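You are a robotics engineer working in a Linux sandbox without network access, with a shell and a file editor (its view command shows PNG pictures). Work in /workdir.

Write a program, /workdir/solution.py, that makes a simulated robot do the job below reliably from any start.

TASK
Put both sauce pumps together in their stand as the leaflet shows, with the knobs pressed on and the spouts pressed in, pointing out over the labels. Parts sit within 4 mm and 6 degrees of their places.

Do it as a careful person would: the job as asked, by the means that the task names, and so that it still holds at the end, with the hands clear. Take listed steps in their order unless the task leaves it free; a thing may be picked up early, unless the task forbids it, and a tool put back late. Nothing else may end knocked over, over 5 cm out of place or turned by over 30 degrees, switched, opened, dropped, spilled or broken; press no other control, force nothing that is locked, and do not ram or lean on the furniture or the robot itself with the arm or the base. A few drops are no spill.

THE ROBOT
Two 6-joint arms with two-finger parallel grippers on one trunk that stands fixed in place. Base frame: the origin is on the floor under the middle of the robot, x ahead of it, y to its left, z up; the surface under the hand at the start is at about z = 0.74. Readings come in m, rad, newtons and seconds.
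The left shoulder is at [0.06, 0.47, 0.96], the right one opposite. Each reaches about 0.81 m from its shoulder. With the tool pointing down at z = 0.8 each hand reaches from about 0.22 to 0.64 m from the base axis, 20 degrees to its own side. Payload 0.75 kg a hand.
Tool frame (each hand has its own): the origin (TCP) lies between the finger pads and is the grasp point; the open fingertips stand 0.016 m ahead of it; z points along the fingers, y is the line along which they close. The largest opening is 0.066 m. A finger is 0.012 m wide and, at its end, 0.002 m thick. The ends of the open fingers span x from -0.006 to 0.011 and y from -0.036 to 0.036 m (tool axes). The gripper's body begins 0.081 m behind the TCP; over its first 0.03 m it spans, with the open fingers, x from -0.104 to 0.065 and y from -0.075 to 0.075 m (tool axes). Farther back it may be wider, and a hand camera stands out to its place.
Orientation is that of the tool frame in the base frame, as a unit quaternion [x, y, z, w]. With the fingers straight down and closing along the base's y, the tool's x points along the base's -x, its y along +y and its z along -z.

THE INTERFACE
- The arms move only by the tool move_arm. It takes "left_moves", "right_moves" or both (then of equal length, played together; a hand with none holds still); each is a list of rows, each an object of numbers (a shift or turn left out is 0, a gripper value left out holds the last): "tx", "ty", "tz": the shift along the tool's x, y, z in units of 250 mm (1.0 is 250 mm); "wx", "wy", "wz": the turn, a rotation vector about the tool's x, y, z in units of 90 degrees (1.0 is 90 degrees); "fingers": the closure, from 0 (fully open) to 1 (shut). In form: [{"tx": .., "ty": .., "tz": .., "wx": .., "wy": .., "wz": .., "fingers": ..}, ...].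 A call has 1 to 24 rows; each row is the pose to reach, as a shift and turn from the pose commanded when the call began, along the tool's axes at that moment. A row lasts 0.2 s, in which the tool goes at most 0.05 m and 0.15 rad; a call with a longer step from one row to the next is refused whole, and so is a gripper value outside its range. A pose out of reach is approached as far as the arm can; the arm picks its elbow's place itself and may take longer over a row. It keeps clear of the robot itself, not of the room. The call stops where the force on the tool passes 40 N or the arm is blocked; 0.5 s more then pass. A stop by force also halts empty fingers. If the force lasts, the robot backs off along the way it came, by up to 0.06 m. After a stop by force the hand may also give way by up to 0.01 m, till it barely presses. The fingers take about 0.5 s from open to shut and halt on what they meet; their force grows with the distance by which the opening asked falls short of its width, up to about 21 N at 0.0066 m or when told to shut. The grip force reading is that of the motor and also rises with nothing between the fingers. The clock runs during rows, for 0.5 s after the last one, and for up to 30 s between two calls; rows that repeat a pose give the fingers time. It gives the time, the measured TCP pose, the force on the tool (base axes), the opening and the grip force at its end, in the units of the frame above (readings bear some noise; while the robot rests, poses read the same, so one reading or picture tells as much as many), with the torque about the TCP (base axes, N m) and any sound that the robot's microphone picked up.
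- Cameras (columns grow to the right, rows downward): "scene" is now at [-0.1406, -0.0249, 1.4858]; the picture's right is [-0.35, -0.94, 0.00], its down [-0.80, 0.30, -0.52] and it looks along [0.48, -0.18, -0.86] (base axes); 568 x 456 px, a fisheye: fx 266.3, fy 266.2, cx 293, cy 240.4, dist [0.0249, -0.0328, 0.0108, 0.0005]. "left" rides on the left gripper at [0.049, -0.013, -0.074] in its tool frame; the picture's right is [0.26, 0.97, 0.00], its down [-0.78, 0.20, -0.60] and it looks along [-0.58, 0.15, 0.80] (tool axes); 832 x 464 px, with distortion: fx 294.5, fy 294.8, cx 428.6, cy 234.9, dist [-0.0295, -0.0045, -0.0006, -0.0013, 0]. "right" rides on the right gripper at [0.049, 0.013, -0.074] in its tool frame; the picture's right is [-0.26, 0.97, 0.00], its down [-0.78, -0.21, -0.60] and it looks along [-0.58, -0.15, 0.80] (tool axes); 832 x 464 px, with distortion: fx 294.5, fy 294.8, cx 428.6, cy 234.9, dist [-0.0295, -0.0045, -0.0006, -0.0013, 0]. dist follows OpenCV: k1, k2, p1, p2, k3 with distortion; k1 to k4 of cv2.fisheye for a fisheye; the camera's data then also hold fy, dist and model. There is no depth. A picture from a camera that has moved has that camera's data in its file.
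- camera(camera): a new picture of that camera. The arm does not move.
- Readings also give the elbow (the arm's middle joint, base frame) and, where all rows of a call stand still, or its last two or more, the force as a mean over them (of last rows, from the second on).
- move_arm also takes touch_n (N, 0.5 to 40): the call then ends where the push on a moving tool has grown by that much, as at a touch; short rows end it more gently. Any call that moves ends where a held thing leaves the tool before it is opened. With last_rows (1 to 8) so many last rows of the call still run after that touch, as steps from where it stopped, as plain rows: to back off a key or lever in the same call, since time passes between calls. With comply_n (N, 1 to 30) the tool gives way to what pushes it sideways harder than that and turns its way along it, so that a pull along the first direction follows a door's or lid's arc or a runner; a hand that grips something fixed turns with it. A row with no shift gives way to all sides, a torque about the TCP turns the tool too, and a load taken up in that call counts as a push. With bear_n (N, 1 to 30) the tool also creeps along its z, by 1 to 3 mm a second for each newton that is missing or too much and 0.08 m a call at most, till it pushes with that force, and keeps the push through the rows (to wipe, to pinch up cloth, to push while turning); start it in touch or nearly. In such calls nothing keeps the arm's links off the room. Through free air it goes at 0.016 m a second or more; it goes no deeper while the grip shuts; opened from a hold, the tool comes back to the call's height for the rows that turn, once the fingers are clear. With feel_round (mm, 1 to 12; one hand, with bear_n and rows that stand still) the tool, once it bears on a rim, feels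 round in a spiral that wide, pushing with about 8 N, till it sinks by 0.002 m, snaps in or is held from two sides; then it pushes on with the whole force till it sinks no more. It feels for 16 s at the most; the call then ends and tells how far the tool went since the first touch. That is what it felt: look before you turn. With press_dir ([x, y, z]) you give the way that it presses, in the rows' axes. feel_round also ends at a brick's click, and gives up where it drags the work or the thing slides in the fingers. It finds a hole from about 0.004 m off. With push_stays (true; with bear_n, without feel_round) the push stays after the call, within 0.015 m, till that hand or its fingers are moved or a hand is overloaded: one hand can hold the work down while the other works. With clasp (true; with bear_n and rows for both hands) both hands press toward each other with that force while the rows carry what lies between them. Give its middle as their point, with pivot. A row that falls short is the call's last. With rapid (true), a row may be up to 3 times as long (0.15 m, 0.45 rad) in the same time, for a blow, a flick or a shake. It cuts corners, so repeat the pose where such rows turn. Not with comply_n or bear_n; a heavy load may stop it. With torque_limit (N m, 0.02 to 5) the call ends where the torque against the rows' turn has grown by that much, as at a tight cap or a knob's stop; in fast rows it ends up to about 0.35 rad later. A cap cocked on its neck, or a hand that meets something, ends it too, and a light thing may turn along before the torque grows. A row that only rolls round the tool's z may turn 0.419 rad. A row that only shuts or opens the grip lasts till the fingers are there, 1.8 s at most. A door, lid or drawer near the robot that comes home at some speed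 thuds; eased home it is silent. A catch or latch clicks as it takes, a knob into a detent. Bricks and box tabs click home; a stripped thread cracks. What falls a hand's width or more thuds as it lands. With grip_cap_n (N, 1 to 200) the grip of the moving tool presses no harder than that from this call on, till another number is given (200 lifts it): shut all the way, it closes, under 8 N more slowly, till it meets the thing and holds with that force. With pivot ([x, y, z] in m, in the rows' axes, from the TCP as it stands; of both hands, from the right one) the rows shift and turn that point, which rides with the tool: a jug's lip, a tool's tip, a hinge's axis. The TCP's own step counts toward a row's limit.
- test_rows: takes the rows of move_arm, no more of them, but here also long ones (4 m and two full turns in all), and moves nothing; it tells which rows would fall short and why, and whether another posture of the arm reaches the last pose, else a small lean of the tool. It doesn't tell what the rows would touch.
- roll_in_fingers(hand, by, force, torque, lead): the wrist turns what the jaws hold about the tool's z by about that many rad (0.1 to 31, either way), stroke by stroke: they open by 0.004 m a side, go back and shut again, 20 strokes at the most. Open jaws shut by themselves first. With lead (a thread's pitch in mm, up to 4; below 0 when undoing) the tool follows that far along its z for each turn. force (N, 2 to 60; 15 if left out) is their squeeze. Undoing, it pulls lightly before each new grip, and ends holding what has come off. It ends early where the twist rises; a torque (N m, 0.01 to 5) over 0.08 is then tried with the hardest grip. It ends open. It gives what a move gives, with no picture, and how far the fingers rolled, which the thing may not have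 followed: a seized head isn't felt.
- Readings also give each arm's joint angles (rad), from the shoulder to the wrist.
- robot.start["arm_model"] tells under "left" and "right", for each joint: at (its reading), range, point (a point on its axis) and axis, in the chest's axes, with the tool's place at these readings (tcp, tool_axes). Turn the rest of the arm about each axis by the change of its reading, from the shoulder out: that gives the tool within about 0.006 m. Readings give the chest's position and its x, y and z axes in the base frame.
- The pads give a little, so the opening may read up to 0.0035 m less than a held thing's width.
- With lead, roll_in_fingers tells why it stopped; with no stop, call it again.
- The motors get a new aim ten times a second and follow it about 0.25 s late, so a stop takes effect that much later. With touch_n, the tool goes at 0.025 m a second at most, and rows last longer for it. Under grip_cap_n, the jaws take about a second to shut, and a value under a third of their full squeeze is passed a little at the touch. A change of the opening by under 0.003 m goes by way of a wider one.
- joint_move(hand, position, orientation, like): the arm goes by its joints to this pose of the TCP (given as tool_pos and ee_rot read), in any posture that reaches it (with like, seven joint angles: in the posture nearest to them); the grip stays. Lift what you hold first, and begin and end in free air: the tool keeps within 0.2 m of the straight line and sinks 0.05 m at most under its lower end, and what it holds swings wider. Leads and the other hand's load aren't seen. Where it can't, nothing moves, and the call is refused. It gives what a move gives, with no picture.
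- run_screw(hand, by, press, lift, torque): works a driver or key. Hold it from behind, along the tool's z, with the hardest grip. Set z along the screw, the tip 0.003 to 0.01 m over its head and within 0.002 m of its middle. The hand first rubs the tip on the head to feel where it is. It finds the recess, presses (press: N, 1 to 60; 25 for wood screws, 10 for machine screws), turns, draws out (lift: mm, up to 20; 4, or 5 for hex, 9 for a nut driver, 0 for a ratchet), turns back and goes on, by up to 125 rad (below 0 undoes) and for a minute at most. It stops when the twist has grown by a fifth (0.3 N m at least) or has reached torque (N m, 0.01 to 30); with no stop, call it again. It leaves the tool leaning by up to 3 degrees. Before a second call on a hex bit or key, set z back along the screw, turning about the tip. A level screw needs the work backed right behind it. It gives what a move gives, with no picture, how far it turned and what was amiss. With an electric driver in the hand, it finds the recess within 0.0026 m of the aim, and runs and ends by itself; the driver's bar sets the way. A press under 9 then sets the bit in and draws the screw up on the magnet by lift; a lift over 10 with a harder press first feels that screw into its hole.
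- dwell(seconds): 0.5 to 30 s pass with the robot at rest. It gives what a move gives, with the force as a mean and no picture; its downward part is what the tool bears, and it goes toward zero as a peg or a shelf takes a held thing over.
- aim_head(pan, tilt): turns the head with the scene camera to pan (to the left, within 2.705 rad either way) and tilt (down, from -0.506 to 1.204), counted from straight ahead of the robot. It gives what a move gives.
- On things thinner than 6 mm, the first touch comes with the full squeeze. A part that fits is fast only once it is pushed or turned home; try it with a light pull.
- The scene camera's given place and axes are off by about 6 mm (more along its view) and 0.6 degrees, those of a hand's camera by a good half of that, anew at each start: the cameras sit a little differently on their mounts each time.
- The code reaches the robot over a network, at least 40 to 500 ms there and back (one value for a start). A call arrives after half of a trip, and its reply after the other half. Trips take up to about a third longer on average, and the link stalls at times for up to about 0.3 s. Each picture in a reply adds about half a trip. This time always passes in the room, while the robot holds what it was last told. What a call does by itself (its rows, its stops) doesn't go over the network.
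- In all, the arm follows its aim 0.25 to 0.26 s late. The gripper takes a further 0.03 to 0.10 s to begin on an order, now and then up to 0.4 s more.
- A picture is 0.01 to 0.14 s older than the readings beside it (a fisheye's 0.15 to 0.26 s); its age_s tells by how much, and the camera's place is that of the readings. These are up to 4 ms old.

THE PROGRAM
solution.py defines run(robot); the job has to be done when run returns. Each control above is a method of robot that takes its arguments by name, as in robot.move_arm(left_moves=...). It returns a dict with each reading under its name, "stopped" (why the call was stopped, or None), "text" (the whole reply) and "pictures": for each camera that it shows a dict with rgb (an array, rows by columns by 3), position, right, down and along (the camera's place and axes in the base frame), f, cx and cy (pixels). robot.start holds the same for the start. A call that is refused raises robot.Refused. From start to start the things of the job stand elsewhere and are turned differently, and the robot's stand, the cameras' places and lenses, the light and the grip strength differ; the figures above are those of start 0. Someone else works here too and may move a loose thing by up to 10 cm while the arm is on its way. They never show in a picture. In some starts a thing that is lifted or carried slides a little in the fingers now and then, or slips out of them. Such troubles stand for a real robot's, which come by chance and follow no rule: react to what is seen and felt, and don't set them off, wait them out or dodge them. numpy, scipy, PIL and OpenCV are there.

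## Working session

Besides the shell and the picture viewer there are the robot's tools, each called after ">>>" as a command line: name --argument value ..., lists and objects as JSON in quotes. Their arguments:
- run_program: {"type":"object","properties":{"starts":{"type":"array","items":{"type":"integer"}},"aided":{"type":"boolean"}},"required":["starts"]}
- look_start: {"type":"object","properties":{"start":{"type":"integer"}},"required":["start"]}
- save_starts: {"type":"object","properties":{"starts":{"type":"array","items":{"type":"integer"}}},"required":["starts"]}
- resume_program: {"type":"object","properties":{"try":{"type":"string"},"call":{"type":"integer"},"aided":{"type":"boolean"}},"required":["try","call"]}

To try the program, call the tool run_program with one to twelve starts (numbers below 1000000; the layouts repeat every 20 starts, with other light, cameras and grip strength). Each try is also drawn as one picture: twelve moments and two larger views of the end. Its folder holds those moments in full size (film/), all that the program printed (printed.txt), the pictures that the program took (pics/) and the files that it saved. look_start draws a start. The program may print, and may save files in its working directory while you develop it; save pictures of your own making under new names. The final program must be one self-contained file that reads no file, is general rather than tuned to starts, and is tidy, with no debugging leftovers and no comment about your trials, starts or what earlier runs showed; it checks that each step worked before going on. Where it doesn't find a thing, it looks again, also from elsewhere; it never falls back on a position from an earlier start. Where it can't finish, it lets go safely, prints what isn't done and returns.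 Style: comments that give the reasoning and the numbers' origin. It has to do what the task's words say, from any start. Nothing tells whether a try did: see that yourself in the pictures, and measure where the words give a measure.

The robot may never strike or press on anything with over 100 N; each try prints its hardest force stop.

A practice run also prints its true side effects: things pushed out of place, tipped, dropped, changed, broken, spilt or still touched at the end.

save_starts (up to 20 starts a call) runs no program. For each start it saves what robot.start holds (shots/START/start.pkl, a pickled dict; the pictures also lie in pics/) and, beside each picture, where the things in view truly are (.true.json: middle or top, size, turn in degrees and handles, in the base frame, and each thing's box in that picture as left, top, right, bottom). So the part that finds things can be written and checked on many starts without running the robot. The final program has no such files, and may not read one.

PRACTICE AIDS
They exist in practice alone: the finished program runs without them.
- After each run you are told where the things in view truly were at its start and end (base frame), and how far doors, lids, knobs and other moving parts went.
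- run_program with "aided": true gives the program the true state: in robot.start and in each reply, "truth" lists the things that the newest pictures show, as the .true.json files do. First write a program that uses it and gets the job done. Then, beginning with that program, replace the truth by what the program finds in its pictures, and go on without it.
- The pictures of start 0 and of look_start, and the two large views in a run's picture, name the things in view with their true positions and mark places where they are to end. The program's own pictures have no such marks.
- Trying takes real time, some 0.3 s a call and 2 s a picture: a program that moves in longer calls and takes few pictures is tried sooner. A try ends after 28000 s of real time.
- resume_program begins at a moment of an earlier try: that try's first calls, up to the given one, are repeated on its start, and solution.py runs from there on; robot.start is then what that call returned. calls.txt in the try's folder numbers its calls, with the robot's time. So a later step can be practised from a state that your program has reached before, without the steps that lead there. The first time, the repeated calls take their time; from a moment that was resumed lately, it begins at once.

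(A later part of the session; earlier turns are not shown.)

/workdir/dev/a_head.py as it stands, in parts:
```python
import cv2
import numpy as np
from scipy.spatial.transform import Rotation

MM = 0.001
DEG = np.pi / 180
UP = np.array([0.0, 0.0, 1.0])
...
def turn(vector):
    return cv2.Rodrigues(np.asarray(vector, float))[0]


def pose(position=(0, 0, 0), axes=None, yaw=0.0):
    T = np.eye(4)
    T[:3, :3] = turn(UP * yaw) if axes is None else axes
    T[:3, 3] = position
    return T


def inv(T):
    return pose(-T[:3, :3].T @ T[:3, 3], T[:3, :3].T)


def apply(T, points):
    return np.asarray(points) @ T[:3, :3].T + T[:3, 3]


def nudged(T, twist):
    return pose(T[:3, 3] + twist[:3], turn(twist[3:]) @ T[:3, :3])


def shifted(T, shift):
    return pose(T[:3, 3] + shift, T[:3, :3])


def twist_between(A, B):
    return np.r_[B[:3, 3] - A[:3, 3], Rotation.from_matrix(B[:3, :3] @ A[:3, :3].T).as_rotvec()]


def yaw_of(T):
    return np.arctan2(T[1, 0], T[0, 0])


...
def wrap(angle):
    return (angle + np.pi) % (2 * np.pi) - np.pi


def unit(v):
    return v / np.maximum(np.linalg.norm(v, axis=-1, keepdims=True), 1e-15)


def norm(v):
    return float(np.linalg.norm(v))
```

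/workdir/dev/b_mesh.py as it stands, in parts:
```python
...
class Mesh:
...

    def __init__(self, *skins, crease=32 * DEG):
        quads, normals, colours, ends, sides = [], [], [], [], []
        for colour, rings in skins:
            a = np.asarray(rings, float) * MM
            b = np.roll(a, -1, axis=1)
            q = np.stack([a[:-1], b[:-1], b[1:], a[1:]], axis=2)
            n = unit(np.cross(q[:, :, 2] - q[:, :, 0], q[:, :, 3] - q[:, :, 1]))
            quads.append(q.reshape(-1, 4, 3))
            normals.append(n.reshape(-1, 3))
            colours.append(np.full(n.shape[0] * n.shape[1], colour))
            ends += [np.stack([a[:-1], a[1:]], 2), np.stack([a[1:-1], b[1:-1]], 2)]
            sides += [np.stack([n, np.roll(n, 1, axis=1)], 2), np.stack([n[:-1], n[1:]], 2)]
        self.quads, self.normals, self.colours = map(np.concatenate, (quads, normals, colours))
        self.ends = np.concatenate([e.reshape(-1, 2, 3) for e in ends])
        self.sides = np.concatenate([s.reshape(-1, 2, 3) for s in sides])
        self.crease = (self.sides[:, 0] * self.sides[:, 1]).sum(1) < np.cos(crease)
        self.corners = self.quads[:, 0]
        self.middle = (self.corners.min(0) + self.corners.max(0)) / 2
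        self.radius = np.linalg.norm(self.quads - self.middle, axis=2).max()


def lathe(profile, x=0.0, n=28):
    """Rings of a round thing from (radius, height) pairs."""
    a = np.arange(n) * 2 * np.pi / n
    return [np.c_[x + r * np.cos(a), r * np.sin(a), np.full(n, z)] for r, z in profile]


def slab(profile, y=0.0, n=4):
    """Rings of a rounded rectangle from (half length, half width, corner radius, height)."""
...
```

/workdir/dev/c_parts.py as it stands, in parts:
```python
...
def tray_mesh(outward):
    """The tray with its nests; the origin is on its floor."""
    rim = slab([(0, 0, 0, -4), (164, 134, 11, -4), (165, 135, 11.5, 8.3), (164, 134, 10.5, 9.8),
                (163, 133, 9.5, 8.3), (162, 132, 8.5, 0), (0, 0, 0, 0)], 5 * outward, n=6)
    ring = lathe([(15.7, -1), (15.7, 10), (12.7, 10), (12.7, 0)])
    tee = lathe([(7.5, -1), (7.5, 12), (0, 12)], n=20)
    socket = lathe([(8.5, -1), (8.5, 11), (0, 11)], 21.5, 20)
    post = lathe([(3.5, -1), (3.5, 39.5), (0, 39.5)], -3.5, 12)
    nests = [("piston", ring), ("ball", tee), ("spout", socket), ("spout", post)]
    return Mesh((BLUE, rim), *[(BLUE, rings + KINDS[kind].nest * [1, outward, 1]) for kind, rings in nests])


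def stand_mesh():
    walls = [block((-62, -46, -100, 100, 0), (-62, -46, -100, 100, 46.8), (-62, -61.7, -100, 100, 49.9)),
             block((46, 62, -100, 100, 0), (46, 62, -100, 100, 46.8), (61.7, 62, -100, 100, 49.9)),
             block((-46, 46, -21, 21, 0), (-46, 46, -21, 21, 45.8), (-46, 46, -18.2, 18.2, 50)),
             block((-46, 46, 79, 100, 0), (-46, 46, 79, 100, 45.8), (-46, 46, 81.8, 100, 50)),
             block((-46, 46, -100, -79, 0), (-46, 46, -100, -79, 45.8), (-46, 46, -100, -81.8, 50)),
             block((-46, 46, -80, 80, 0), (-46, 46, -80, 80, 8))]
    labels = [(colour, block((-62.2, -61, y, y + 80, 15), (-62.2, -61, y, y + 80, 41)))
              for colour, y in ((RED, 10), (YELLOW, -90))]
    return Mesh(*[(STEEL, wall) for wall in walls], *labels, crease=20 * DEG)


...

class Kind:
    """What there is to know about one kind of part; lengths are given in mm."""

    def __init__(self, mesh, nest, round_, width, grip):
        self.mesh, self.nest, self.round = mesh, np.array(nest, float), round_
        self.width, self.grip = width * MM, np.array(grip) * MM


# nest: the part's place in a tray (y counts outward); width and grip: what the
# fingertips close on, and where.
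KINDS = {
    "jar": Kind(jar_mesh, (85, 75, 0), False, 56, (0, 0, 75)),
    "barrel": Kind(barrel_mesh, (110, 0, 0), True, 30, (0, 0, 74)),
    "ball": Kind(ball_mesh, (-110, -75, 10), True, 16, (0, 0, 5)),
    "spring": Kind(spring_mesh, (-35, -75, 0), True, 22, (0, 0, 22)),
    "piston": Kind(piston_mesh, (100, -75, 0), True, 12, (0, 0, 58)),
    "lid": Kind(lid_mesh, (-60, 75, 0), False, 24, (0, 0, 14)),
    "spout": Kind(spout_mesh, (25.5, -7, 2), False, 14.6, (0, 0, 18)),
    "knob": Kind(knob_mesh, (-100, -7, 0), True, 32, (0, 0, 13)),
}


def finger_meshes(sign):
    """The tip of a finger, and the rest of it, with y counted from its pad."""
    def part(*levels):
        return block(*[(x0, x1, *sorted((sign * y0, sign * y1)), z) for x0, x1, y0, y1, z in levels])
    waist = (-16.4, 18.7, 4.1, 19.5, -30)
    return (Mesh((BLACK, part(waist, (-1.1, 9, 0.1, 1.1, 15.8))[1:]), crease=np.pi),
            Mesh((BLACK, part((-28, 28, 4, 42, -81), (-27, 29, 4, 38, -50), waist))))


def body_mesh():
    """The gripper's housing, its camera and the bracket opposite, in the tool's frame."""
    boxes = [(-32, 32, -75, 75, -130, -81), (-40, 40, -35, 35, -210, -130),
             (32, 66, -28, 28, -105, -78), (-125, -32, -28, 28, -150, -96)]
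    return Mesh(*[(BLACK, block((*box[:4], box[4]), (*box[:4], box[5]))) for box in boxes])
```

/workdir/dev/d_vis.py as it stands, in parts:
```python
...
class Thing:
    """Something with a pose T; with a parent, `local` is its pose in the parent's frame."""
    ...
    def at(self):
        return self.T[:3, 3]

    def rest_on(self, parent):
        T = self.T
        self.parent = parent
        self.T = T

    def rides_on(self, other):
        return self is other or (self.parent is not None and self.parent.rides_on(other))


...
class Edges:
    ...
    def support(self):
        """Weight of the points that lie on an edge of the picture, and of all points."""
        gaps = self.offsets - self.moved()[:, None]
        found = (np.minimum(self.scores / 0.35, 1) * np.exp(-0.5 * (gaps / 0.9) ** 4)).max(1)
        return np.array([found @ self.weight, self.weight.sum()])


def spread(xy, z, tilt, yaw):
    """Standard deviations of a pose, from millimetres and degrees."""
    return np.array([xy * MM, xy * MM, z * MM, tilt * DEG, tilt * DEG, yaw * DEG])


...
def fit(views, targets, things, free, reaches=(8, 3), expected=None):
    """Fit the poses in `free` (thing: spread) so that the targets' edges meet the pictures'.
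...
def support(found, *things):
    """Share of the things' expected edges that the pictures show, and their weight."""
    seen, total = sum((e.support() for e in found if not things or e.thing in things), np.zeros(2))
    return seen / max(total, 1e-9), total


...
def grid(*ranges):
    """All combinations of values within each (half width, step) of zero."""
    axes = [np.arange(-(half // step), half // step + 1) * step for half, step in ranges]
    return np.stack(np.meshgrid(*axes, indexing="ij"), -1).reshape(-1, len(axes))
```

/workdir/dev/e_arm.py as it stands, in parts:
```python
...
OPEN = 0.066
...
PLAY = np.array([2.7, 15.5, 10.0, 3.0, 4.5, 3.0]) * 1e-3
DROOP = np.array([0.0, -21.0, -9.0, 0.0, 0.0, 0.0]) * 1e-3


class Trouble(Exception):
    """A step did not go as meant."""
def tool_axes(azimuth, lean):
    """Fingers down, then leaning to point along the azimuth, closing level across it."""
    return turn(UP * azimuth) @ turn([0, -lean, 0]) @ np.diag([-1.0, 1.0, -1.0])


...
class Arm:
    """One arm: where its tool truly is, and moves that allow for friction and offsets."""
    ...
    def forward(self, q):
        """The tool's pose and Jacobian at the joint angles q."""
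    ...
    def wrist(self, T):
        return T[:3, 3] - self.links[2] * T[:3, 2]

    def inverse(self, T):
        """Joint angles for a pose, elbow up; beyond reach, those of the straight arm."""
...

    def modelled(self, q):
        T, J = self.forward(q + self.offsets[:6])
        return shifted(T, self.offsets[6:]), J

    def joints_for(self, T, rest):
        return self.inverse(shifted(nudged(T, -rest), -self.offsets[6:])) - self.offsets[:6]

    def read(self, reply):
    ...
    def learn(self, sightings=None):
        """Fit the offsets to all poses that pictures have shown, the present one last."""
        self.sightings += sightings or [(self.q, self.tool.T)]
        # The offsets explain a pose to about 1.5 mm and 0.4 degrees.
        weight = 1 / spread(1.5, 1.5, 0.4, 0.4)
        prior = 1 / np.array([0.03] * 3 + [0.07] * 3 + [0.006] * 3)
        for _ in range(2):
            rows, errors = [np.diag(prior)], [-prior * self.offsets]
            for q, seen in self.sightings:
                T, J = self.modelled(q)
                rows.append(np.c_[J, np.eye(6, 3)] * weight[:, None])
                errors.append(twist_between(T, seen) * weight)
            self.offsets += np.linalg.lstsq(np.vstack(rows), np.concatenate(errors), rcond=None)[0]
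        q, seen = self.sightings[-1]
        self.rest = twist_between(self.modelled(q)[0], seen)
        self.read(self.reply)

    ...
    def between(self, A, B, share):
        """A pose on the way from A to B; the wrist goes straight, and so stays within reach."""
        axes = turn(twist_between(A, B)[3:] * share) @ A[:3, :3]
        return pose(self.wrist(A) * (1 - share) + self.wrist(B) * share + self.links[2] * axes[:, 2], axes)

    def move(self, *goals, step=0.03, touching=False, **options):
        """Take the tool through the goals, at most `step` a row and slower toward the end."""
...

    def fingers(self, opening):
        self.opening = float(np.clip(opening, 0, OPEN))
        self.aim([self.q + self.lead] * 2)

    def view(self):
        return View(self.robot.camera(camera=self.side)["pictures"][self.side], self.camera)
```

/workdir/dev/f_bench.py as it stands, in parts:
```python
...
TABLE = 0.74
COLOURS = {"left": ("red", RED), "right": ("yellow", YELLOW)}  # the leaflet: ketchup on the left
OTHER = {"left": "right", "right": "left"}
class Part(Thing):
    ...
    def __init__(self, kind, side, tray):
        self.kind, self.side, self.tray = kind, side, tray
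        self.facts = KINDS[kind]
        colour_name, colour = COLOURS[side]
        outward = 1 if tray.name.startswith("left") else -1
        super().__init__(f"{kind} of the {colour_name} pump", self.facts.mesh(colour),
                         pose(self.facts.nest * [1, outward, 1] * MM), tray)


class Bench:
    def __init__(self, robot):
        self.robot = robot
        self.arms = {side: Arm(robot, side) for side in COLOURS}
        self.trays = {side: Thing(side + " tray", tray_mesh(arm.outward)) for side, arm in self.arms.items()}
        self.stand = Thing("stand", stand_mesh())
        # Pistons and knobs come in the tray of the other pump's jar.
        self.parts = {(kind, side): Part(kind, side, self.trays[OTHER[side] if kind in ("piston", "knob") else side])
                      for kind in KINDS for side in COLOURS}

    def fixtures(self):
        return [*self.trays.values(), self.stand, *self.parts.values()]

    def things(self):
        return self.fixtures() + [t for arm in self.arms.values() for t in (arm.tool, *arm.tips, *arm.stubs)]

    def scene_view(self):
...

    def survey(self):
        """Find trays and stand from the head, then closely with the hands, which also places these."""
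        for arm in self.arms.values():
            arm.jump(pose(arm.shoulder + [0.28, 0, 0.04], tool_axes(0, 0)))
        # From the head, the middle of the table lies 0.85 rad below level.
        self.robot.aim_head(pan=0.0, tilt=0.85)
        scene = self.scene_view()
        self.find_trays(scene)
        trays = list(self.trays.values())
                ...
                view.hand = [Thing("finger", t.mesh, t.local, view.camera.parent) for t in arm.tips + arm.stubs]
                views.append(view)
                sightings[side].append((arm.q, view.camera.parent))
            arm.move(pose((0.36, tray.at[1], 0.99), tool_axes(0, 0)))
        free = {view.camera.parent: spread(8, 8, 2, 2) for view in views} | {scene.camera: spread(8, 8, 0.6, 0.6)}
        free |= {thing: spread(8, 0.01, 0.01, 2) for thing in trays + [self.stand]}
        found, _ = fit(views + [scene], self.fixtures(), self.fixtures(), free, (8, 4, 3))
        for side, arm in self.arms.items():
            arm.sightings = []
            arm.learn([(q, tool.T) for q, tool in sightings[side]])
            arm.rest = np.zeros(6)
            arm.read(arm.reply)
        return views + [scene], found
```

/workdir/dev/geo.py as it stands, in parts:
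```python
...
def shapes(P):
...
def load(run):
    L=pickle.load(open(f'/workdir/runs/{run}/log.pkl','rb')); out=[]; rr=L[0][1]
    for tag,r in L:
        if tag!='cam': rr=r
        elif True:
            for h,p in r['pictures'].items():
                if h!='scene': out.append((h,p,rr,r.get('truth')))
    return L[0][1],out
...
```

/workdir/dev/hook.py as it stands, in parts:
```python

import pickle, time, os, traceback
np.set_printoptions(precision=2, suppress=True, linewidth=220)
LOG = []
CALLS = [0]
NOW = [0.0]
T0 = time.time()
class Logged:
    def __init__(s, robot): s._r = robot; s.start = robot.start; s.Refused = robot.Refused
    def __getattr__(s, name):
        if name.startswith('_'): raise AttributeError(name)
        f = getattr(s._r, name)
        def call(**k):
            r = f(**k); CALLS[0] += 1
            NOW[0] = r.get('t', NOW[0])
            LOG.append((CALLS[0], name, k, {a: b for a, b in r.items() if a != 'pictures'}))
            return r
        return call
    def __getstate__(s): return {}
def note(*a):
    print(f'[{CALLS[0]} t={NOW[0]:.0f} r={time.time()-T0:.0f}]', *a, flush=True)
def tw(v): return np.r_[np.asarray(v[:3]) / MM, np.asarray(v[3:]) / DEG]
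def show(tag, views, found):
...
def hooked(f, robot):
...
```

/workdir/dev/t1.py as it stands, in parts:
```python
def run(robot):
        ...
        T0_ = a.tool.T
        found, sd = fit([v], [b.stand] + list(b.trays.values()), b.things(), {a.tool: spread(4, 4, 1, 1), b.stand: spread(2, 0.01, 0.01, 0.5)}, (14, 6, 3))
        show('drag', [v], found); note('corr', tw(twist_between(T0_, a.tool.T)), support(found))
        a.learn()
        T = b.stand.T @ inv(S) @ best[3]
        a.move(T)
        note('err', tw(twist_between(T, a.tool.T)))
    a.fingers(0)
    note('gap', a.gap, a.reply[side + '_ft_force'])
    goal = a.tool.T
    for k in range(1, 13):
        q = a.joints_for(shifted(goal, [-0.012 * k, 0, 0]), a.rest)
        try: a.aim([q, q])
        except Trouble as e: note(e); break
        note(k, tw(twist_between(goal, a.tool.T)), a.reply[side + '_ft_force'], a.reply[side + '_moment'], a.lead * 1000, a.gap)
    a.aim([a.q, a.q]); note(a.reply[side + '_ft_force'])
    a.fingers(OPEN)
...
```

```bash
cd /workdir; python - <<'EOF'
import re
p='dev/a_head.py'; s=open(p).read()
s=s.replace("import numpy as np\nfrom scipy.spatial.transform","import numpy as np\nfrom scipy.spatial import cKDTree\nfrom scipy.spatial.transform")
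open(p,'w').write(s)

p='dev/b_mesh.py'; s=open(p).read()
s=s.replace("def __init__(self, *skins, crease=32 * DEG):","def __init__(self, *skins, crease=32 * DEG, grain=2.5 * MM):")
s=s.replace("""        self.radius = np.linalg.norm(self.quads - self.middle, axis=2).max()
""","""        self.radius = np.linalg.norm(self.quads - self.middle, axis=2).max()
        # Points all over the skins, `grain` apart, for keeping clear of things.
        points = []
        for a, b, c, d in self.quads:
            u, v = (np.linspace(0, 1, int(max(norm(p - q), norm(r - s)) / grain) + 2)[:, None]
                    for p, q, r, s in ((a, b, c, d), (a, d, b, c)))
            points.append(((a + u * (b - a))[:, None] * (1 - v) + (d + u * (c - d))[:, None] * v).reshape(-1, 3))
        points = np.concatenate(points)
        self.cloud = points[np.unique(np.round(points / grain * 1.4), axis=0, return_index=True)[1]]
""")
open(p,'w').write(s)

p='dev/c_parts.py'; s=open(p).read()
s=s.replace("""[1, outward, 1]) for kind, rings in nests])""","""[1, outward, 1]) for kind, rings in nests],
                grain=4 * MM)""")
s=s.replace("*labels, crease=20 * DEG)","*labels, crease=20 * DEG, grain=3 * MM)")
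s=s.replace("""(-27, 29, 4, 38, -50), waist))))""","""(-27, 29, 4, 38, -50), waist)), grain=6 * MM))""")
s=s.replace("""for box in boxes])""","""for box in boxes], grain=10 * MM)""")
i=s.index("class Kind:"); j=s.index("def finger_meshes")
s=s[:i]+'''class Kind:
    """What there is to know about one kind of part; lengths are given in mm.

    nest: its place in a tray, y counting outward. grip: the height of the pads on it,
    and its width there. base, seat: the kind of thing that it goes into, and where.
    mouth, release: the heights of its foot in that thing's frame where it may first
    touch, and where it is let go. turns: how many turns look alike (0: it is round)."""

    def __init__(self, mesh, nest, grip, base, seat, mouth, release, turns=0):
        self.mesh, self.base, self.turns = mesh, base, turns
        self.nest, self.seat = np.array(nest, float), np.array(seat) * MM
        self.grip, self.width, self.mouth, self.release = np.array([*grip, mouth, release]) * MM


# In the leaflet's order.
KINDS = {
    "jar": Kind(jar_mesh, (85, 75, 0), (82, 56), "stand", (0, 50, 8), 50, 8, turns=2),
    "barrel": Kind(barrel_mesh, (110, 0, 0), (79, 30), "jar", (0, 0, 4), 95, 4),
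    "ball": Kind(ball_mesh, (-110, -75, 10), (11, 16), "barrel", (0, 0, 10), 88, 87),
    "spring": Kind(spring_mesh, (-35, -75, 0), (29, 22), "barrel", (0, 0, 10), 88, 70),
    "piston": Kind(piston_mesh, (100, -75, 0), (63, 12), "barrel", (0, 0, 46), 88, 46),
    "lid": Kind(lid_mesh, (-60, 75, 0), (22, 24), "jar", (0, 0, 88), 131, 88, turns=1),
    "spout": Kind(spout_mesh, (25.5, -7, 2), (21, 14.6), "lid", (-31.2, 0, 13.3), 22.3, 13.3, turns=1),
    "knob": Kind(knob_mesh, (-100, -7, 0), (21, 32), "piston", (0, 0, 72), 81, 72),
}


'''+s[j:]
open(p,'w').write(s)

p='dev/e_arm.py'; s=open(p).read()
s=s.replace("prior = 1 / np.array([0.03] * 3 + [0.07] * 3 + [0.006] * 3)","prior = 1 / np.array([0.03] * 3 + [0.07] * 3 + [0.015, 0.015, 0.004])")
open(p,'w').write(s)
EOF
cat > dev/g_plan.py <<'EOF'
# ---------------------------------------------------------------------------
# Planning: grasps and ways that are within reach and clear of everything.
# ---------------------------------------------------------------------------

PAD = np.array([4, 0, 9]) * MM  # the middle of the patch near the fingertips that grips
PARTING = 8 * MM  # how much wider than a part the fingers open to let it go


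def grasp_pose(point, azimuth, lean):
    axes = tool_axes(azimuth, lean)
    return pose(point - axes @ PAD, axes)


def backed(T, distance):
    """A pose on the line of approach, which runs between the fingers' line and the vertical."""
    return shifted(T, unit(UP - T[:3, 2]) * distance)


class Room:
    """All that one hand has to keep clear of, as points."""

    def __init__(self, bench, arm, without=()):
        self.arm = arm
        points = [apply(t.T, t.mesh.cloud) for t in bench.things() if not (t.rides_on(arm.tool) or t in without)]
        self.tree = cKDTree(np.concatenate(points))
        # The leaflet stands just behind the trays.
        self.back = max(tray.at[0] for tray in bench.trays.values()) + 0.185

    def clearance(self, T, opening, load=None):
        """Least distance from the hand at T, and from what it carries, up to 30 mm."""
        arm = self.arm
        # The coarse parts of the hand get a margin for their points' spacing and their rough shapes.
        pieces = [(apply(T, arm.tool.mesh.cloud), 9 * MM)]
        for tip, stub, sign in zip(arm.tips, arm.stubs, (1, -1)):
            finger = T @ pose((0, sign * opening / 2, 0))
            pieces += [(apply(finger, tip.mesh.cloud), 0), (apply(finger, stub.mesh.cloud), 3 * MM)]
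        if load is not None:
            pieces.append((apply(T @ inv(arm.tool.T) @ load.T, load.mesh.cloud[::3]), 1 * MM))
        points = np.concatenate([p for p, _ in pieces])
        gaps = np.minimum(self.tree.query(points, distance_upper_bound=0.04)[0], points[:, 2] - TABLE)
        gaps = np.minimum(gaps, np.where(np.abs(points[:, 1]) < 0.28, self.back - points[:, 0], 1))
        return min((gaps - np.concatenate([np.full(len(p), margin) for p, margin in pieces])).min(), 0.03)

    def route(self, goal):
        """The lowest way to the goal, up, across and down, that keeps 15 mm clear but for its ends."""
        arm, start = self.arm, self.arm.tool.T
        ends = [(T[:3, 3], self.clearance(T, arm.gap, arm.held) - 1.5 * MM) for T in (start, goal)]

        def clear(T):
            need = min(15 * MM, *[gap + 0.1 * norm(T[:3, 3] - at) for at, gap in ends])
            return arm.ease(T) > -0.15 and self.clearance(T, arm.gap, arm.held) > need

        top = max(start[2, 3], goal[2, 3])
        for height in (0, *np.arange(top, max(top, 1.0) + 0.08, 0.025)):
            vias = [arm.within_reach(shifted(T, UP * (height - T[2, 3]))) for T in (start, goal)] if height else []
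            legs = zip([start, *vias], [*vias, goal])
            poses = [arm.between(A, B, share) for A, B in legs
                     for share in np.linspace(0, 1, int(norm(twist_between(A, B) * [1, 1, 1, 0.15, 0.15, 0.15]) / 0.012) + 2)]
            if all(map(clear, poses)):
                return [*vias, goal]
        raise Trouble(f"the {arm.side} hand finds no clear way")


def best_of(options, enough):
    """The cheapest of (cost, clearances, choice) options; room short of `enough` adds to the cost.

    `clearances` is a function, called only for options that can still win."""
    least, best = np.inf, None
    for cost, clearances, choice in sorted(options, key=lambda option: option[0]):
        if cost >= least:
            break
        room = clearances()
        total = cost + 1.5 * max(0, 1 - room / enough) ** 2
        if room > 2 * MM and total < least:
            least, best = total, choice
    return least, best


def strain(arm, poses):
    """Cost of nearing the arm's limits at any of the poses; infinite beyond them."""
    ease = min(map(arm.ease, poses))
    return np.inf if ease < 0 else max(0, 0.3 - ease)


def plan_grasp(bench, part):
    """The arm, its tool's pose in the part's frame, and the part's pose in its base.

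    The part stays upright, so the hand keeps its lean; a round part may be turned on the way."""
    facts, options = part.facts, []
    grip, opening = UP * facts.grip, min(OPEN, facts.width + PARTING)
    for arm in bench.arms.values():
        room = Room(bench, arm, without=[t for t in bench.things() if t.rides_on(bench.other(arm).tool)])
        known = {}

        def gap(T, wide, room=room, known=known):
            key = T.round(5).tobytes()
            if key not in known:
                known[key] = min(room.clearance(shifted(T, UP * h), wide) for h in (0, 0.02))
            return known[key]

        # A jar is taken by its flat sides, all else from any side.
        step = 180 if part.kind == "jar" else 15
        for lean in np.arange(0, 51, 5) * DEG:
            holds = [grasp_pose(grip, azimuth, lean) for azimuth in np.arange(-180, 180, step) * DEG]
            picks = [(strain(arm, [part.T @ hold, shifted(part.T @ hold, UP * 0.05)]), hold) for hold in holds]
            places = []
            for hold in holds:
                T = part.base.T @ part.seat @ hold
                rises = (facts.release - facts.seat[2], facts.mouth - facts.seat[2] + 0.03)
                low, high = (shifted(T, UP * rise) for rise in rises)
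                places.append((strain(arm, [low, high]), hold, low))
            for pick_strain, hold in (pick for pick in picks if pick[0] < np.inf):
                for place_strain, turned, low in (place for place in places if place[0] < np.inf):
                    spin = turned @ inv(hold)
                    if facts.turns and abs(wrap(yaw_of(spin) * facts.turns)) > 0.01:
                        continue
                    # With the wrist unrolled, the camera looks along the arm and has the best view.
                    rolls = sum(abs(arm.inverse(T)[5]) for T in (part.T @ hold, low))
                    options.append((lean + 2 * (pick_strain + place_strain) + 0.15 * rolls,
                                    lambda pick=part.T @ hold, low=low, gap=gap:
                                    min(gap(pick, min(OPEN, opening + 6 * MM)), gap(low, opening)),
                                    (arm, hold, part.seat @ spin)))
    choice = best_of(options, 5 * MM)[1]
    if choice is None:
        raise Trouble(f"no hand can take the {part.name} to its place")
    return choice


def plan_pull(bench):
    """The arm and the tool's pose in the stand's frame for a pinch of the wall between the wells.

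    The fingers may close up to 30 degrees askew; they then turn the stand square to themselves."""
    options = []
    for arm in bench.arms.values():
        room = Room(bench, arm)
        for x, skew, lean in grid((0.02, 0.02), (30 * DEG, 9.99 * DEG), (30 * DEG, 4.99 * DEG)) + [0, 0, 30 * DEG]:
            hold = grasp_pose(np.array([x, 0, 38 * MM]), skew, lean)
            T = bench.stand.T @ hold
            options.append((lean + 3 * abs(skew) + 5 * abs(x) + 2 * strain(arm, [T, shifted(T, UP * 0.04)]),
                            lambda T=T, room=room: room.clearance(T, OPEN), (arm, hold)))
    return best_of(options, 7 * MM)[1]
EOF
python - <<'EOF'
p='/workdir/dev/e_arm.py'; s=open(p).read()
s=s.replace('''    def modelled(self, q):''','''    def within_reach(self, T):
        """The pose, drawn toward the shoulder if the wrist would be over 0.585 m from it."""
        w = self.wrist(T) - self.shoulder
        excess = norm(w[:2]) - np.sqrt(0.585 ** 2 - w[2] ** 2)
        return shifted(T, -unit(w * [1, 1, 0]) * max(excess, 0))

    def modelled(self, q):''')
open(p,'w').write(s)
p='/workdir/dev/f_bench.py'; s=open(p).read()
s=s.replace('''                      for kind in KINDS for side in COLOURS}
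''','''                      for kind in KINDS for side in COLOURS}
        for (kind, side), part in self.parts.items():
            part.base = self.parts.get((part.facts.base, side), self.stand)
            part.seat = pose(part.facts.seat * [1, self.arms[side].outward, 1])

    def other(self, arm):
        return self.arms[OTHER[arm.side]]
''')
open(p,'w').write(s)
EOF
cat > /tmp/dry.py <<'EOF'
import pickle,time,json,glob,sys
for f in sorted(glob.glob('/workdir/dev/[a-g]_*.py')): exec(open(f).read())
np.set_printoptions(precision=2, suppress=True, linewidth=220)
class R: pass
def bench(i):
    r=R(); r.start=pickle.load(open(f'/workdir/shots/{i}/start.pkl','rb')); b=Bench(r)
    t={x['name']:x for x in json.load(open(f'/workdir/shots/{i}/pics/000_scene.true.json'))['things']}
    for s,n in(('left','red jar'),('right','yellow jar')):
        J=pose((*t[n]['centre'][:2],0.744),yaw=(t[n]['yaw']+90)*DEG); b.trays[s].T=J@inv(b.parts['jar',s].local)
    b.stand.T=pose((*t['pump stand']['centre'][:2],0.74),yaw=(t['pump stand']['yaw']+90)*DEG)
    return b
def al(T): return 'az %4.0f lean %2.0f'%(np.arctan2(-T[0,1],T[1,1])/DEG,np.arccos(-T[2,2])/DEG)
if __name__=='__main__':
  for i in range(20):
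    t0=time.time(); b=bench(i); t1=time.time(); c=plan_pull(b)
    print(i,b.stand.at,round(yaw_of(b.stand.T)/DEG),c and (c[0].side,al(c[1]),c[1][:3,3]*1000),'%.1f %.1f'%(t1-t0,time.time()-t1))
  for i in (0,5):
    b=bench(i); b.stand.T=pose((0.40,-0.04,0.74))
    for k,part in b.parts.items():
        t0=time.time()
        try:
            arm,hold,seat=plan_grasp(b,part)
            P=part.T@hold; L=shifted(part.base.T@seat@hold,UP*(part.facts.release-part.facts.seat[2])); room=Room(b,arm)
            print(part.name.ljust(28),arm.side,al(P),'%.2f %.1f'%(arm.ease(P),1000*room.clearance(P,min(OPEN,part.facts.width+0.014))),'->',al(L),'%.2f %.1f'%(arm.ease(L),1000*room.clearance(L,min(OPEN,part.facts.width+0.008))),'%.1fs'%(time.time()-t0))
        except Trouble as e: print(e); seat=part.seat
        part.parent=part.base; part.local=seat
EOF
export OMP_NUM_THREADS=1; python /tmp/dry.py
```

```text
0 [ 0.53 -0.06  0.74] -16 ('right', 'az   -0 lean 15', array([-18.47,   0.  ,  47.73])) 1.5 0.6
1 [ 0.55 -0.05  0.74] 5 ('right', 'az   -0 lean 25', array([-20.18,   0.  ,  47.85])) 1.5 0.4
2 [ 0.56 -0.05  0.74] 11 ('right', 'az   -0 lean 25', array([-20.18,   0.  ,  47.85])) 1.3 0.5
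3 [ 0.53 -0.06  0.74] 15 ('right', 'az   -0 lean 20', array([-19.32,   0.  ,  47.83])) 1.6 0.4
4 [ 0.57 -0.05  0.74] -29 ('right', 'az   20 lean 35', array([-1.77, -0.64, 47.67])) 1.2 0.7
5 [ 0.59 -0.04  0.74] 12 ('right', 'az   -0 lean 30', array([-21.04,   0.  ,  47.79])) 1.3 0.4
6 [ 0.57 -0.06  0.74] -8 ('right', 'az   -0 lean 30', array([-21.04,   0.  ,  47.79])) 1.3 0.5
7 [ 0.6  -0.04  0.74] -1 ('right', 'az   10 lean 40', array([-2.68, -0.47, 47.47])) 1.8 0.7
8 [ 0.51 -0.03  0.74] -3 ('right', 'az   -0 lean 20', array([-19.32,   0.  ,  47.83])) 1.3 0.4
9 [ 0.57 -0.04  0.74] 13 ('right', 'az   -0 lean 30', array([-21.04,   0.  ,  47.79])) 1.3 0.4
10 [ 0.5  -0.04  0.74] -5 ('right', 'az   -0 lean 15', array([-18.47,   0.  ,  47.73])) 1.4 0.4
11 [ 0.52 -0.07  0.74] 13 ('right', 'az   -0 lean 20', array([-19.32,   0.  ,  47.83])) 1.5 0.4
12 [ 0.51 -0.06  0.74] -17 ('right', 'az   -0 lean 15', array([-18.47,   0.  ,  47.73])) 1.5 0.5
13 [ 0.61 -0.06  0.74] -3 ('right', 'az   -0 lean 45', array([-3.53,  0.  , 47.19])) 1.4 0.5
14 [ 0.52 -0.05  0.74] -24 ('left', 'az   -0 lean 30', array([-21.04,   0.  ,  47.79])) 1.4 0.5
15 [ 0.58 -0.06  0.74] -14 ('right', 'az   -0 lean 35', array([-21.88,   0.  ,  47.67])) 1.3 0.5
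16 [ 0.54 -0.06  0.74] 13 ('right', 'az   -0 lean 20', array([-19.32,   0.  ,  47.83])) 1.4 0.5
17 [ 0.52 -0.05  0.74] 21 ('right', 'az   -0 lean 20', array([-19.32,   0.  ,  47.83])) 1.6 0.4
18 [ 0.6  -0.05  0.74] -22 ('right', 'az   20 lean 45', array([-3.32, -1.21, 47.19])) 1.4 0.8
19 [ 0.61 -0.04  0.74] 16 ('right', 'az   -0 lean 30', array([-21.04,   0.  ,  47.79])) 1.4 0.5
jar of the red pump          left az   -0 lean 20 0.27 5.1 -> az   -0 lean 20 0.38 30.0 0.4s
jar of the yellow pump       right az   -0 lean 15 0.30 5.1 -> az   -0 lean 15 0.57 26.8 0.4s
barrel of the red pump       left az   -0 lean 30 0.15 6.8 -> az  -90 lean 30 0.44 4.7 1.4s
barrel of the yellow pump    right az   15 lean 30 0.32 7.1 -> az   90 lean 30 0.39 4.7 1.1s
ball of the red pump         left az  -45 lean  5 0.39 7.5 -> az  -60 lean  5 0.31 2.9 5.3s
ball of the yellow pump      right az   30 lean  0 0.50 7.5 -> az   45 lean  0 0.49 3.2 4.0s
spring of the red pump       left az  -30 lean 10 0.26 7.1 -> az  -60 lean 10 0.39 3.6 2.2s
spring of the yellow pump    right az   30 lean  0 0.31 7.0 -> az   45 lean  0 0.49 4.2 2.3s
piston of the red pump       right az   15 lean 30 0.25 7.2 -> az   60 lean 30 0.30 13.0 1.0s
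piston of the yellow pump    left az  -30 lean 35 0.12 7.2 -> az  -60 lean 35 0.34 13.0 0.9s
lid of the red pump          left az  -45 lean 10 0.42 4.2 -> az  -45 lean 10 0.40 10.3 1.4s
lid of the yellow pump       right az   45 lean  0 0.50 4.9 -> az   45 lean  0 0.50 10.4 1.5s
spout of the red pump        left az  -15 lean 15 0.24 7.1 -> az  -15 lean 15 0.50 5.2 1.7s
spout of the yellow pump     right az   15 lean 10 0.31 7.1 -> az   15 lean 10 0.68 5.5 1.3s
knob of the red pump         right az  -30 lean 15 0.34 7.2 -> az   60 lean 15 0.41 5.5 1.4s
knob of the yellow pump      left az   15 lean 35 0.30 7.1 -> az  -45 lean 35 0.39 6.8 2.1s
jar of the red pump          left az   -0 lean 20 0.27 5.1 -> az   -0 lean 20 0.37 30.0 0.4s
jar of the yellow pump       right az   -5 lean  5 0.34 5.1 -> az   -0 lean  5 0.51 28.6 0.4s
barrel of the red pump       left az   -0 lean 30 0.15 6.8 -> az  -90 lean 30 0.44 4.7 1.3s
barrel of the yellow pump    right az   10 lean 15 0.29 7.2 -> az   75 lean 15 0.52 4.7 1.3s
ball of the red pump         left az  -45 lean  5 0.39 7.5 -> az  -60 lean  5 0.31 2.9 6.0s
ball of the yellow pump      right az   40 lean  0 0.54 7.5 -> az   45 lean  0 0.49 3.3 4.3s
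spring of the red pump       left az  -30 lean 10 0.26 7.1 -> az  -60 lean 10 0.39 3.6 2.3s
spring of the yellow pump    right az   25 lean  0 0.39 7.0 -> az   45 lean  0 0.49 4.2 2.1s
piston of the red pump       right az   25 lean 20 0.26 7.3 -> az   60 lean 20 0.47 13.3 0.9s
piston of the yellow pump    left az  -30 lean 35 0.12 7.2 -> az  -60 lean 35 0.34 13.0 0.8s
lid of the red pump          left az  -45 lean 10 0.42 4.2 -> az  -45 lean 10 0.40 10.3 1.4s
lid of the yellow pump       right az   40 lean  0 0.50 4.9 -> az   45 lean  0 0.50 10.4 1.2s
spout of the red pump        left az  -15 lean 15 0.24 7.1 -> az  -15 lean 15 0.50 5.2 1.5s
spout of the yellow pump     right az   25 lean  0 0.30 4.8 -> az   30 lean  0 0.59 5.8 1.2s
knob of the red pump         right az  -35 lean 15 0.34 7.2 -> az   60 lean 15 0.41 5.5 1.4s
knob of the yellow pump      left az   15 lean 35 0.30 7.1 -> az  -45 lean 35 0.39 6.8 2.3s
```

```bash
cd /workdir; python - <<'EOF'
p='/workdir/dev/e_arm.py'; s=open(p).read()
s=s.replace('''DROOP = np.array([0.0, -21.0, -9.0, 0.0, 0.0, 0.0]) * 1e-3
''','''DROOP = np.array([0.0, -21.0, -9.0, 0.0, 0.0, 0.0]) * 1e-3
STIFFNESS = np.array([65.0, 265.0, 230.0, 68.0, 100.0, 8.0])  # N m / rad, from the force readings
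''')
s=s.replace('''        self.sightings += sightings or [(self.q, self.tool.T)]
''','''        others = [(q, T) for q, T in self.sightings if norm(q - self.q) > 0.15]
        self.sightings = sightings or others + [(self.q, self.tool.T)]
''')
s=s.replace('''    def fingers(self, opening):''','''    def lead_for(self, force):
        """The lead with which the tool pushes with this force, beyond the joints' friction."""
        torque = self.modelled(self.q)[1][:3].T @ force
        return torque / STIFFNESS + self.play * np.tanh(torque / 0.3)

    def fingers(self, opening):''')
open(p,'w').write(s)
p='/workdir/dev/f_bench.py'; s=open(p).read()
s=s.replace("            arm.sightings = []\n","")
s=s.replace("        return views + [scene], found\n","        show('survey', views + [scene], found)  # dev\n")
s=s.replace('''    def survey(self):''','''    def look(self, arms, near, loose, reaches=(12, 5, 3)):
        """Take pictures with these hands; fit them and the `loose` things to what is near a place."""
        views = [arm.view() for arm in arms]
        targets = [t for t in self.fixtures() if norm(apply(t.T, t.mesh.middle) - near) < 0.1 + t.mesh.radius]
        free = {arm.tool: spread(3, 3, 0.8, 0.8) for arm in arms} | loose
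        before = {t: t.local for t in free}  # dev
        found, doubt = fit(views, targets, self.things(), free, reaches)
        for t in free:  # dev
            note('   ', t.name.ljust(26), tw(twist_between(before[t] if t.parent is None else t.parent.T @ before[t], t.T)), 'sd', tw(doubt[t]), np.array(support([e for e in found if (e.view.camera.rides_on(t) if t.name.endswith('hand') else e.thing is t or e.thing.parent is t and t.mesh is None)])))  # dev
        show('look', views, found)  # dev
        for arm in arms:
            arm.learn()
        return found

    def survey(self):''')
open(p,'w').write(s)
EOF
cat > dev/h_work.py <<'EOF'
# ---------------------------------------------------------------------------
# The work.
# ---------------------------------------------------------------------------

def travel(bench, arm, goal):
    arm.move(*Room(bench, arm).route(goal))


def watch(bench, arm, point):
    """Stand off where the hand's camera sees a point from 0.25 m, 30 degrees from above."""
    azimuth = np.arctan2(*(point - arm.shoulder)[1::-1])
    axes = tool_axes(azimuth, 40 * DEG)
    camera = point + turn(UP * azimuth) @ [-0.217, 0, 0.125]
    goal = pose(camera - axes @ arm.camera.local[:3, 3], axes)
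    if norm(twist_between(arm.tool.T, goal)[:3]) > 0.01:
        travel(bench, arm, goal)


def work_place(bench):
    """Where both hands reach both wells nearly upright: midway between the trays, near the robot."""
    corners = [apply(tray.T, [-0.12, -0.13 * bench.arms[side].outward, 0]) for side, tray in bench.trays.items()]
    return pose((0.40, (corners[0][1] + corners[1][1]) / 2, TABLE))


def pull_stand(bench):
    """Draw the stand over the table to the work place, by the wall between its wells."""
    stand, goal = bench.stand, work_place(bench)
    for _ in range(4):
        off = twist_between(stand.T, goal)
        note('stand off', tw(off))  # dev
        if norm(off[:2]) < 0.02 and abs(off[5]) < 8 * DEG:
            return
        arm, hold = plan_pull(bench)
        travel(bench, arm, arm.within_reach(backed(stand.T @ hold, 0.08)))
        bench.look([arm], stand.at, {stand: spread(3, 0.01, 0.01, 1)})
        arm.move(shifted(stand.T @ hold, UP * 0.03))
        bench.look([arm], stand.at, {})
        arm.move(stand.T @ hold)
        note('at pinch', tw(twist_between(stand.T @ hold, arm.tool.T)))  # dev
        arm.fingers(0)
        note('gap', arm.gap)  # dev
        stand.rest_on(arm.tool)
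        # The stand slides at about 17 N. Each step keeps the lead that the last one needed.
        lead = arm.lead_for(15 * unit(off[:3] * [1, 1, 0]))
        for _ in range(25):
            off = twist_between(stand.T, goal) * [1, 1, 0, 0, 0, 1]
            if norm(off[:2]) < 6 * MM and abs(off[5]) < 3 * DEG:
                break
            most = np.array([0.02, 0.008, 0, 0, 0, 5 * DEG])
            target = nudged(stand.T, np.clip(off, -most, most)) @ inv(stand.local)
            arm.aim([arm.joints_for(target, arm.rest) + lead] * 2)
            lead = arm.lead
            note('  pull', tw(twist_between(stand.T, goal)), arm.reply[arm.side + '_ft_force'], lead * 1000)  # dev
        arm.aim([arm.q + 0.4 * lead, arm.q, arm.q])
        stand.rest_on(None)
        stand.T = pose((*stand.at[:2], TABLE), yaw=yaw_of(stand.T))
        arm.fingers(OPEN)
        arm.move(shifted(arm.tool.T, UP * 0.04))
        for hand in (arm, bench.other(arm)):
            watch(bench, hand, stand.at + UP * 0.11)
        bench.look(list(bench.arms.values()), stand.at, {stand: spread(10, 0.01, 0.01, 5)}, (24, 12, 5, 3))
    raise Trouble("the stand does not come to the work place")


def take(bench, arm, part, hold):
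    """Pick a part up."""
    for distance in (0.06, 0.02):
        goal = arm.within_reach(backed(part.T @ hold, distance))
        if distance > 0.05:
            travel(bench, arm, goal)
        else:
            arm.move(goal)
        note('approach', tw(twist_between(goal, arm.tool.T)))  # dev
        bench.look([arm], part.at, {part: spread(1, 0.01, 0.01, 1)})
    arm.move(part.T @ hold)
    note('at grasp', tw(twist_between(part.T @ hold, arm.tool.T)))  # dev
    arm.fingers(0)
    note('gap', arm.gap, 'moved', tw(twist_between(part.T @ hold, arm.tool.T)))  # dev
    if abs(arm.gap - part.facts.width + 1 * MM) > 3 * MM:
        raise Trouble(f"the {part.name} is not in the fingers")
    part.rest_on(Thing("grip", None, pose(PAD), arm.tool))
    # The fingers have centred the part between them.
    off = apply(inv(arm.tool.T) @ part.T, UP * part.facts.grip)[1]
    part.local = shifted(part.local, [0, -off, 0])
    arm.held = part
    arm.move(arm.within_reach(shifted(arm.tool.T, UP * 0.035)))
    note('lifted, gap', arm.gap)  # dev


SETTLING = {"jar": spread(0.7, 0.3, 0.2, 0.7), "barrel": spread(1, 0.5, 0.5, 0.01), "piston": spread(0.5, 2, 2, 0.01),
            "lid": spread(0.6, 0.5, 0.3, 0.7)}


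def put(bench, arm, part, seat):
    """Take a held part to its place, with the other hand's camera watching."""
    facts, base, watcher = part.facts, part.base, bench.other(arm)

    def tool_at(height):
        return base.T @ shifted(seat, UP * (height - seat[2, 3])) @ inv(part.T) @ arm.tool.T

    def error():
        T = inv(base.T @ seat) @ part.T
        return twist_between(np.eye(4), T)

    mouth = apply(base.T, seat[:3, 3] + UP * (facts.mouth - seat[2, 3]))
    loose = {part.parent: spread(2, 2, 3, 2)} | ({base: SETTLING[base.kind]} if base is not bench.stand else {})
    travel(bench, arm, tool_at(facts.mouth + 0.025))
    bench.look([arm, watcher], mouth, loose, (16, 7, 3))
    for clear in (0.012, 0.004, 0.003):
        arm.move(tool_at(facts.mouth + clear))
        note('hover', clear, tw(error()))  # dev
        bench.look([arm, watcher], mouth, loose, (7, 3))
        note('  seen', tw(error()))  # dev
        if clear < 0.01 and norm(error()[:2]) < 1 * MM:
            break
    height = facts.mouth + clear
    while height > facts.release:
        height = max(facts.release, height - (0.01 if height > facts.mouth - 0.005 else 0.02))
        arm.move(tool_at(height), step=0.01, touching=True)
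        lag = error()[2] + seat[2, 3] - height
        note('  down', round(height * 1000), tw(error()), round(lag * 1000, 1), arm.reply[arm.side + '_ft_force'])  # dev
        if lag > 5 * MM:
            break
    if facts.release == facts.seat[2]:
        for force in (4, 8, 15, 25) if part.kind in ("spout", "knob") else (4,):
            arm.aim([arm.q + arm.lead_for(-UP * force)] * 3)
            note('  press', force, tw(error()), arm.reply[arm.side + '_mean force'], arm.lead * 1000, arm.reply['text'][-60:] if 'click' in arm.reply['text'] else '')  # dev
        arm.aim([arm.q] * 2)
    bench.look([arm, watcher], mouth, loose, (7, 3))
    note('  seen', tw(error()))  # dev
    arm.fingers(facts.width + PARTING)
    arm.held = None
    part.rest_on(base)
    part.local = seat
    arm.move(arm.within_reach(shifted(arm.tool.T, UP * 0.04)))
    arm.opening = OPEN


def assemble(bench, part):
    note('=====', part.name)  # dev
    arm, hold, seat = plan_grasp(bench, part)
    well = apply(bench.stand.T, bench.parts["jar", part.side].seat[:3, 3]) + UP * 0.1
    watch(bench, bench.other(arm), well)
    take(bench, arm, part, hold)
    put(bench, arm, part, seat)
    watch(bench, arm, well)
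    bench.look(list(bench.arms.values()), well, {part: spread(1, 2, 1, 1)})
    note('  placed', tw(twist_between(seat, part.local)))  # dev
    part.done = True
    save(bench)  # dev


def run(robot):
    bench = Bench(robot)
    if not restore(bench):  # dev
        bench.survey()
        pull_stand(bench)
    save(bench)  # dev
    for part in bench.parts.values():
        if not part.done:
            assemble(bench, part)
EOF
sed -i 's/        self.kind, self.side, self.tray = kind, side, tray/        self.kind, self.side, self.tray, self.done = kind, side, tray, False/' dev/f_bench.py
cat >> dev/hook.py <<'EOF'

def save(bench):
    st = dict(calls=CALLS[0], start=bench.robot.start, things={t.name: (t.parent and t.parent.name, t.local, {k: v for k, v in vars(t).items() if k in ('done', 'seat')}) for t in bench.fixtures()},
              arms={s: {k: v for k, v in vars(a).items() if k in ('offsets', 'rest', 'sightings', 'play', 'lead', 'opening', 'reply')} | {'cam': a.camera.local} for s, a in bench.arms.items()})
    for a in st['arms'].values(): a['reply'] = {k: v for k, v in a['reply'].items() if k != 'pictures'}
    pickle.dump(st, open(f'state{CALLS[0]:04d}.pkl', 'wb')); note('saved state')
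STATE = [None]
def restore(bench):
    st = STATE[0]
    if st is None: return False
    names = {t.name: t for t in bench.fixtures()}
    for n, (p, local, more) in st['things'].items():
        names[n].parent = names.get(p); names[n].local = local; vars(names[n]).update(more)
    for s, d in st['arms'].items():
        a = bench.arms[s]; a.camera.local = d.pop('cam'); vars(a).update(d); a.read(a.reply)
    return True
def hooked(f, robot):
    r = Logged(robot)
    if os.path.exists('/workdir/dev/resume.txt') and (robot.start.get('t', 1) > 0.5):
        STATE[0] = pickle.load(open(open('/workdir/dev/resume.txt').read().strip(), 'rb'))
        r.start = STATE[0]['start']; CALLS[0] = STATE[0]['calls']
    try: f(r)
    except Exception: print(traceback.format_exc())
    finally: pickle.dump(LOG, open('log.pkl', 'wb')); note('cpu', round(time.process_time()))
EOF
cat > /tmp/dry2.py <<'EOF'
exec(open('/tmp/dry.py').read().split("if __name__")[0]); exec(open('/workdir/dev/h_work.py').read())
def note(*a): pass
def save(b): pass
def tw(v): return np.r_[np.asarray(v[:3]) / MM, np.asarray(v[3:]) / DEG]
def setT(arm,T):
    Tm=arm.forward(arm.inverse(T))[0]
    arm.read(arm.reply|{arm.side+'_tool_pos':Tm[:3,3],arm.side+'_ee_rot':Rotation.from_matrix(Tm[:3,:3]).as_quat(),arm.side+'_mean force':0})
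def aim(self,aims,**k):
    setT(self,self.forward(aims[-1])[0]); self.lead=np.zeros(6)
def follow(self,path,touching=False,**k):
    aim(self,path); self.fingers(self.opening,True)
def fingers(self,o,keep=False):
    self.opening=o; g=o if o>0 else (self.gap if keep else W[0]); self.read(self.reply|{self.side+'_finger_gap':g})
Arm.aim=lambda s,a,**k:None; Arm.follow=follow; Arm.fingers=fingers; Bench.look=lambda *a:[]
W=[0]
oroute=Room.route
def route(self,goal):
    t0=time.time(); r=oroute(self,goal)
    print('   route',self.arm.side,[p[:3,3].round(2).tolist() for p in [self.arm.tool.T]+r],'end clr %.0f'%(1000*self.clearance(goal,self.arm.gap,self.arm.held)),'%.1fs'%(time.time()-t0)); return r
Room.route=route
for i in map(int,sys.argv[1:]):
    b=bench(i); b.stand.T=work_place(b); print(b.stand.at)
    for a in b.arms.values(): setT(a,pose((0.36,0.25*a.outward-0.05,0.99),tool_axes(0,0)))
    for part in b.parts.values():
        W[0]=part.facts.width; print(part.name); assemble(b,part)
EOF
export OMP_NUM_THREADS=1; python /tmp/dry2.py 0
```

```text
[ 0.4  -0.05  0.74]
jar of the red pump
   route right [[0.36, -0.3, 0.99], [0.33, -0.12, 0.95]] end clr 30 0.3s
   route left [[0.36, 0.2, 0.99], [0.65, 0.3, 0.89]] end clr 16 1.3sTraceback (most recent call last):
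  File "/tmp/dry2.py", line 25, in <module>
    W[0]=part.facts.width; print(part.name); assemble(b,part)
                                             ~~~~~~~~^^^^^^^^
  File "<string>", line 145, in assemble
  File "<string>", line 107, in put
  File "<string>", line 6, in travel
  File "/tmp/dry2.py", line 18, in route
    t0=time.time(); r=oroute(self,goal)
                      ~~~~~~^^^^^^^^^^^
  File "<string>", line 61, in route
Trouble: the left hand finds no clear way
```

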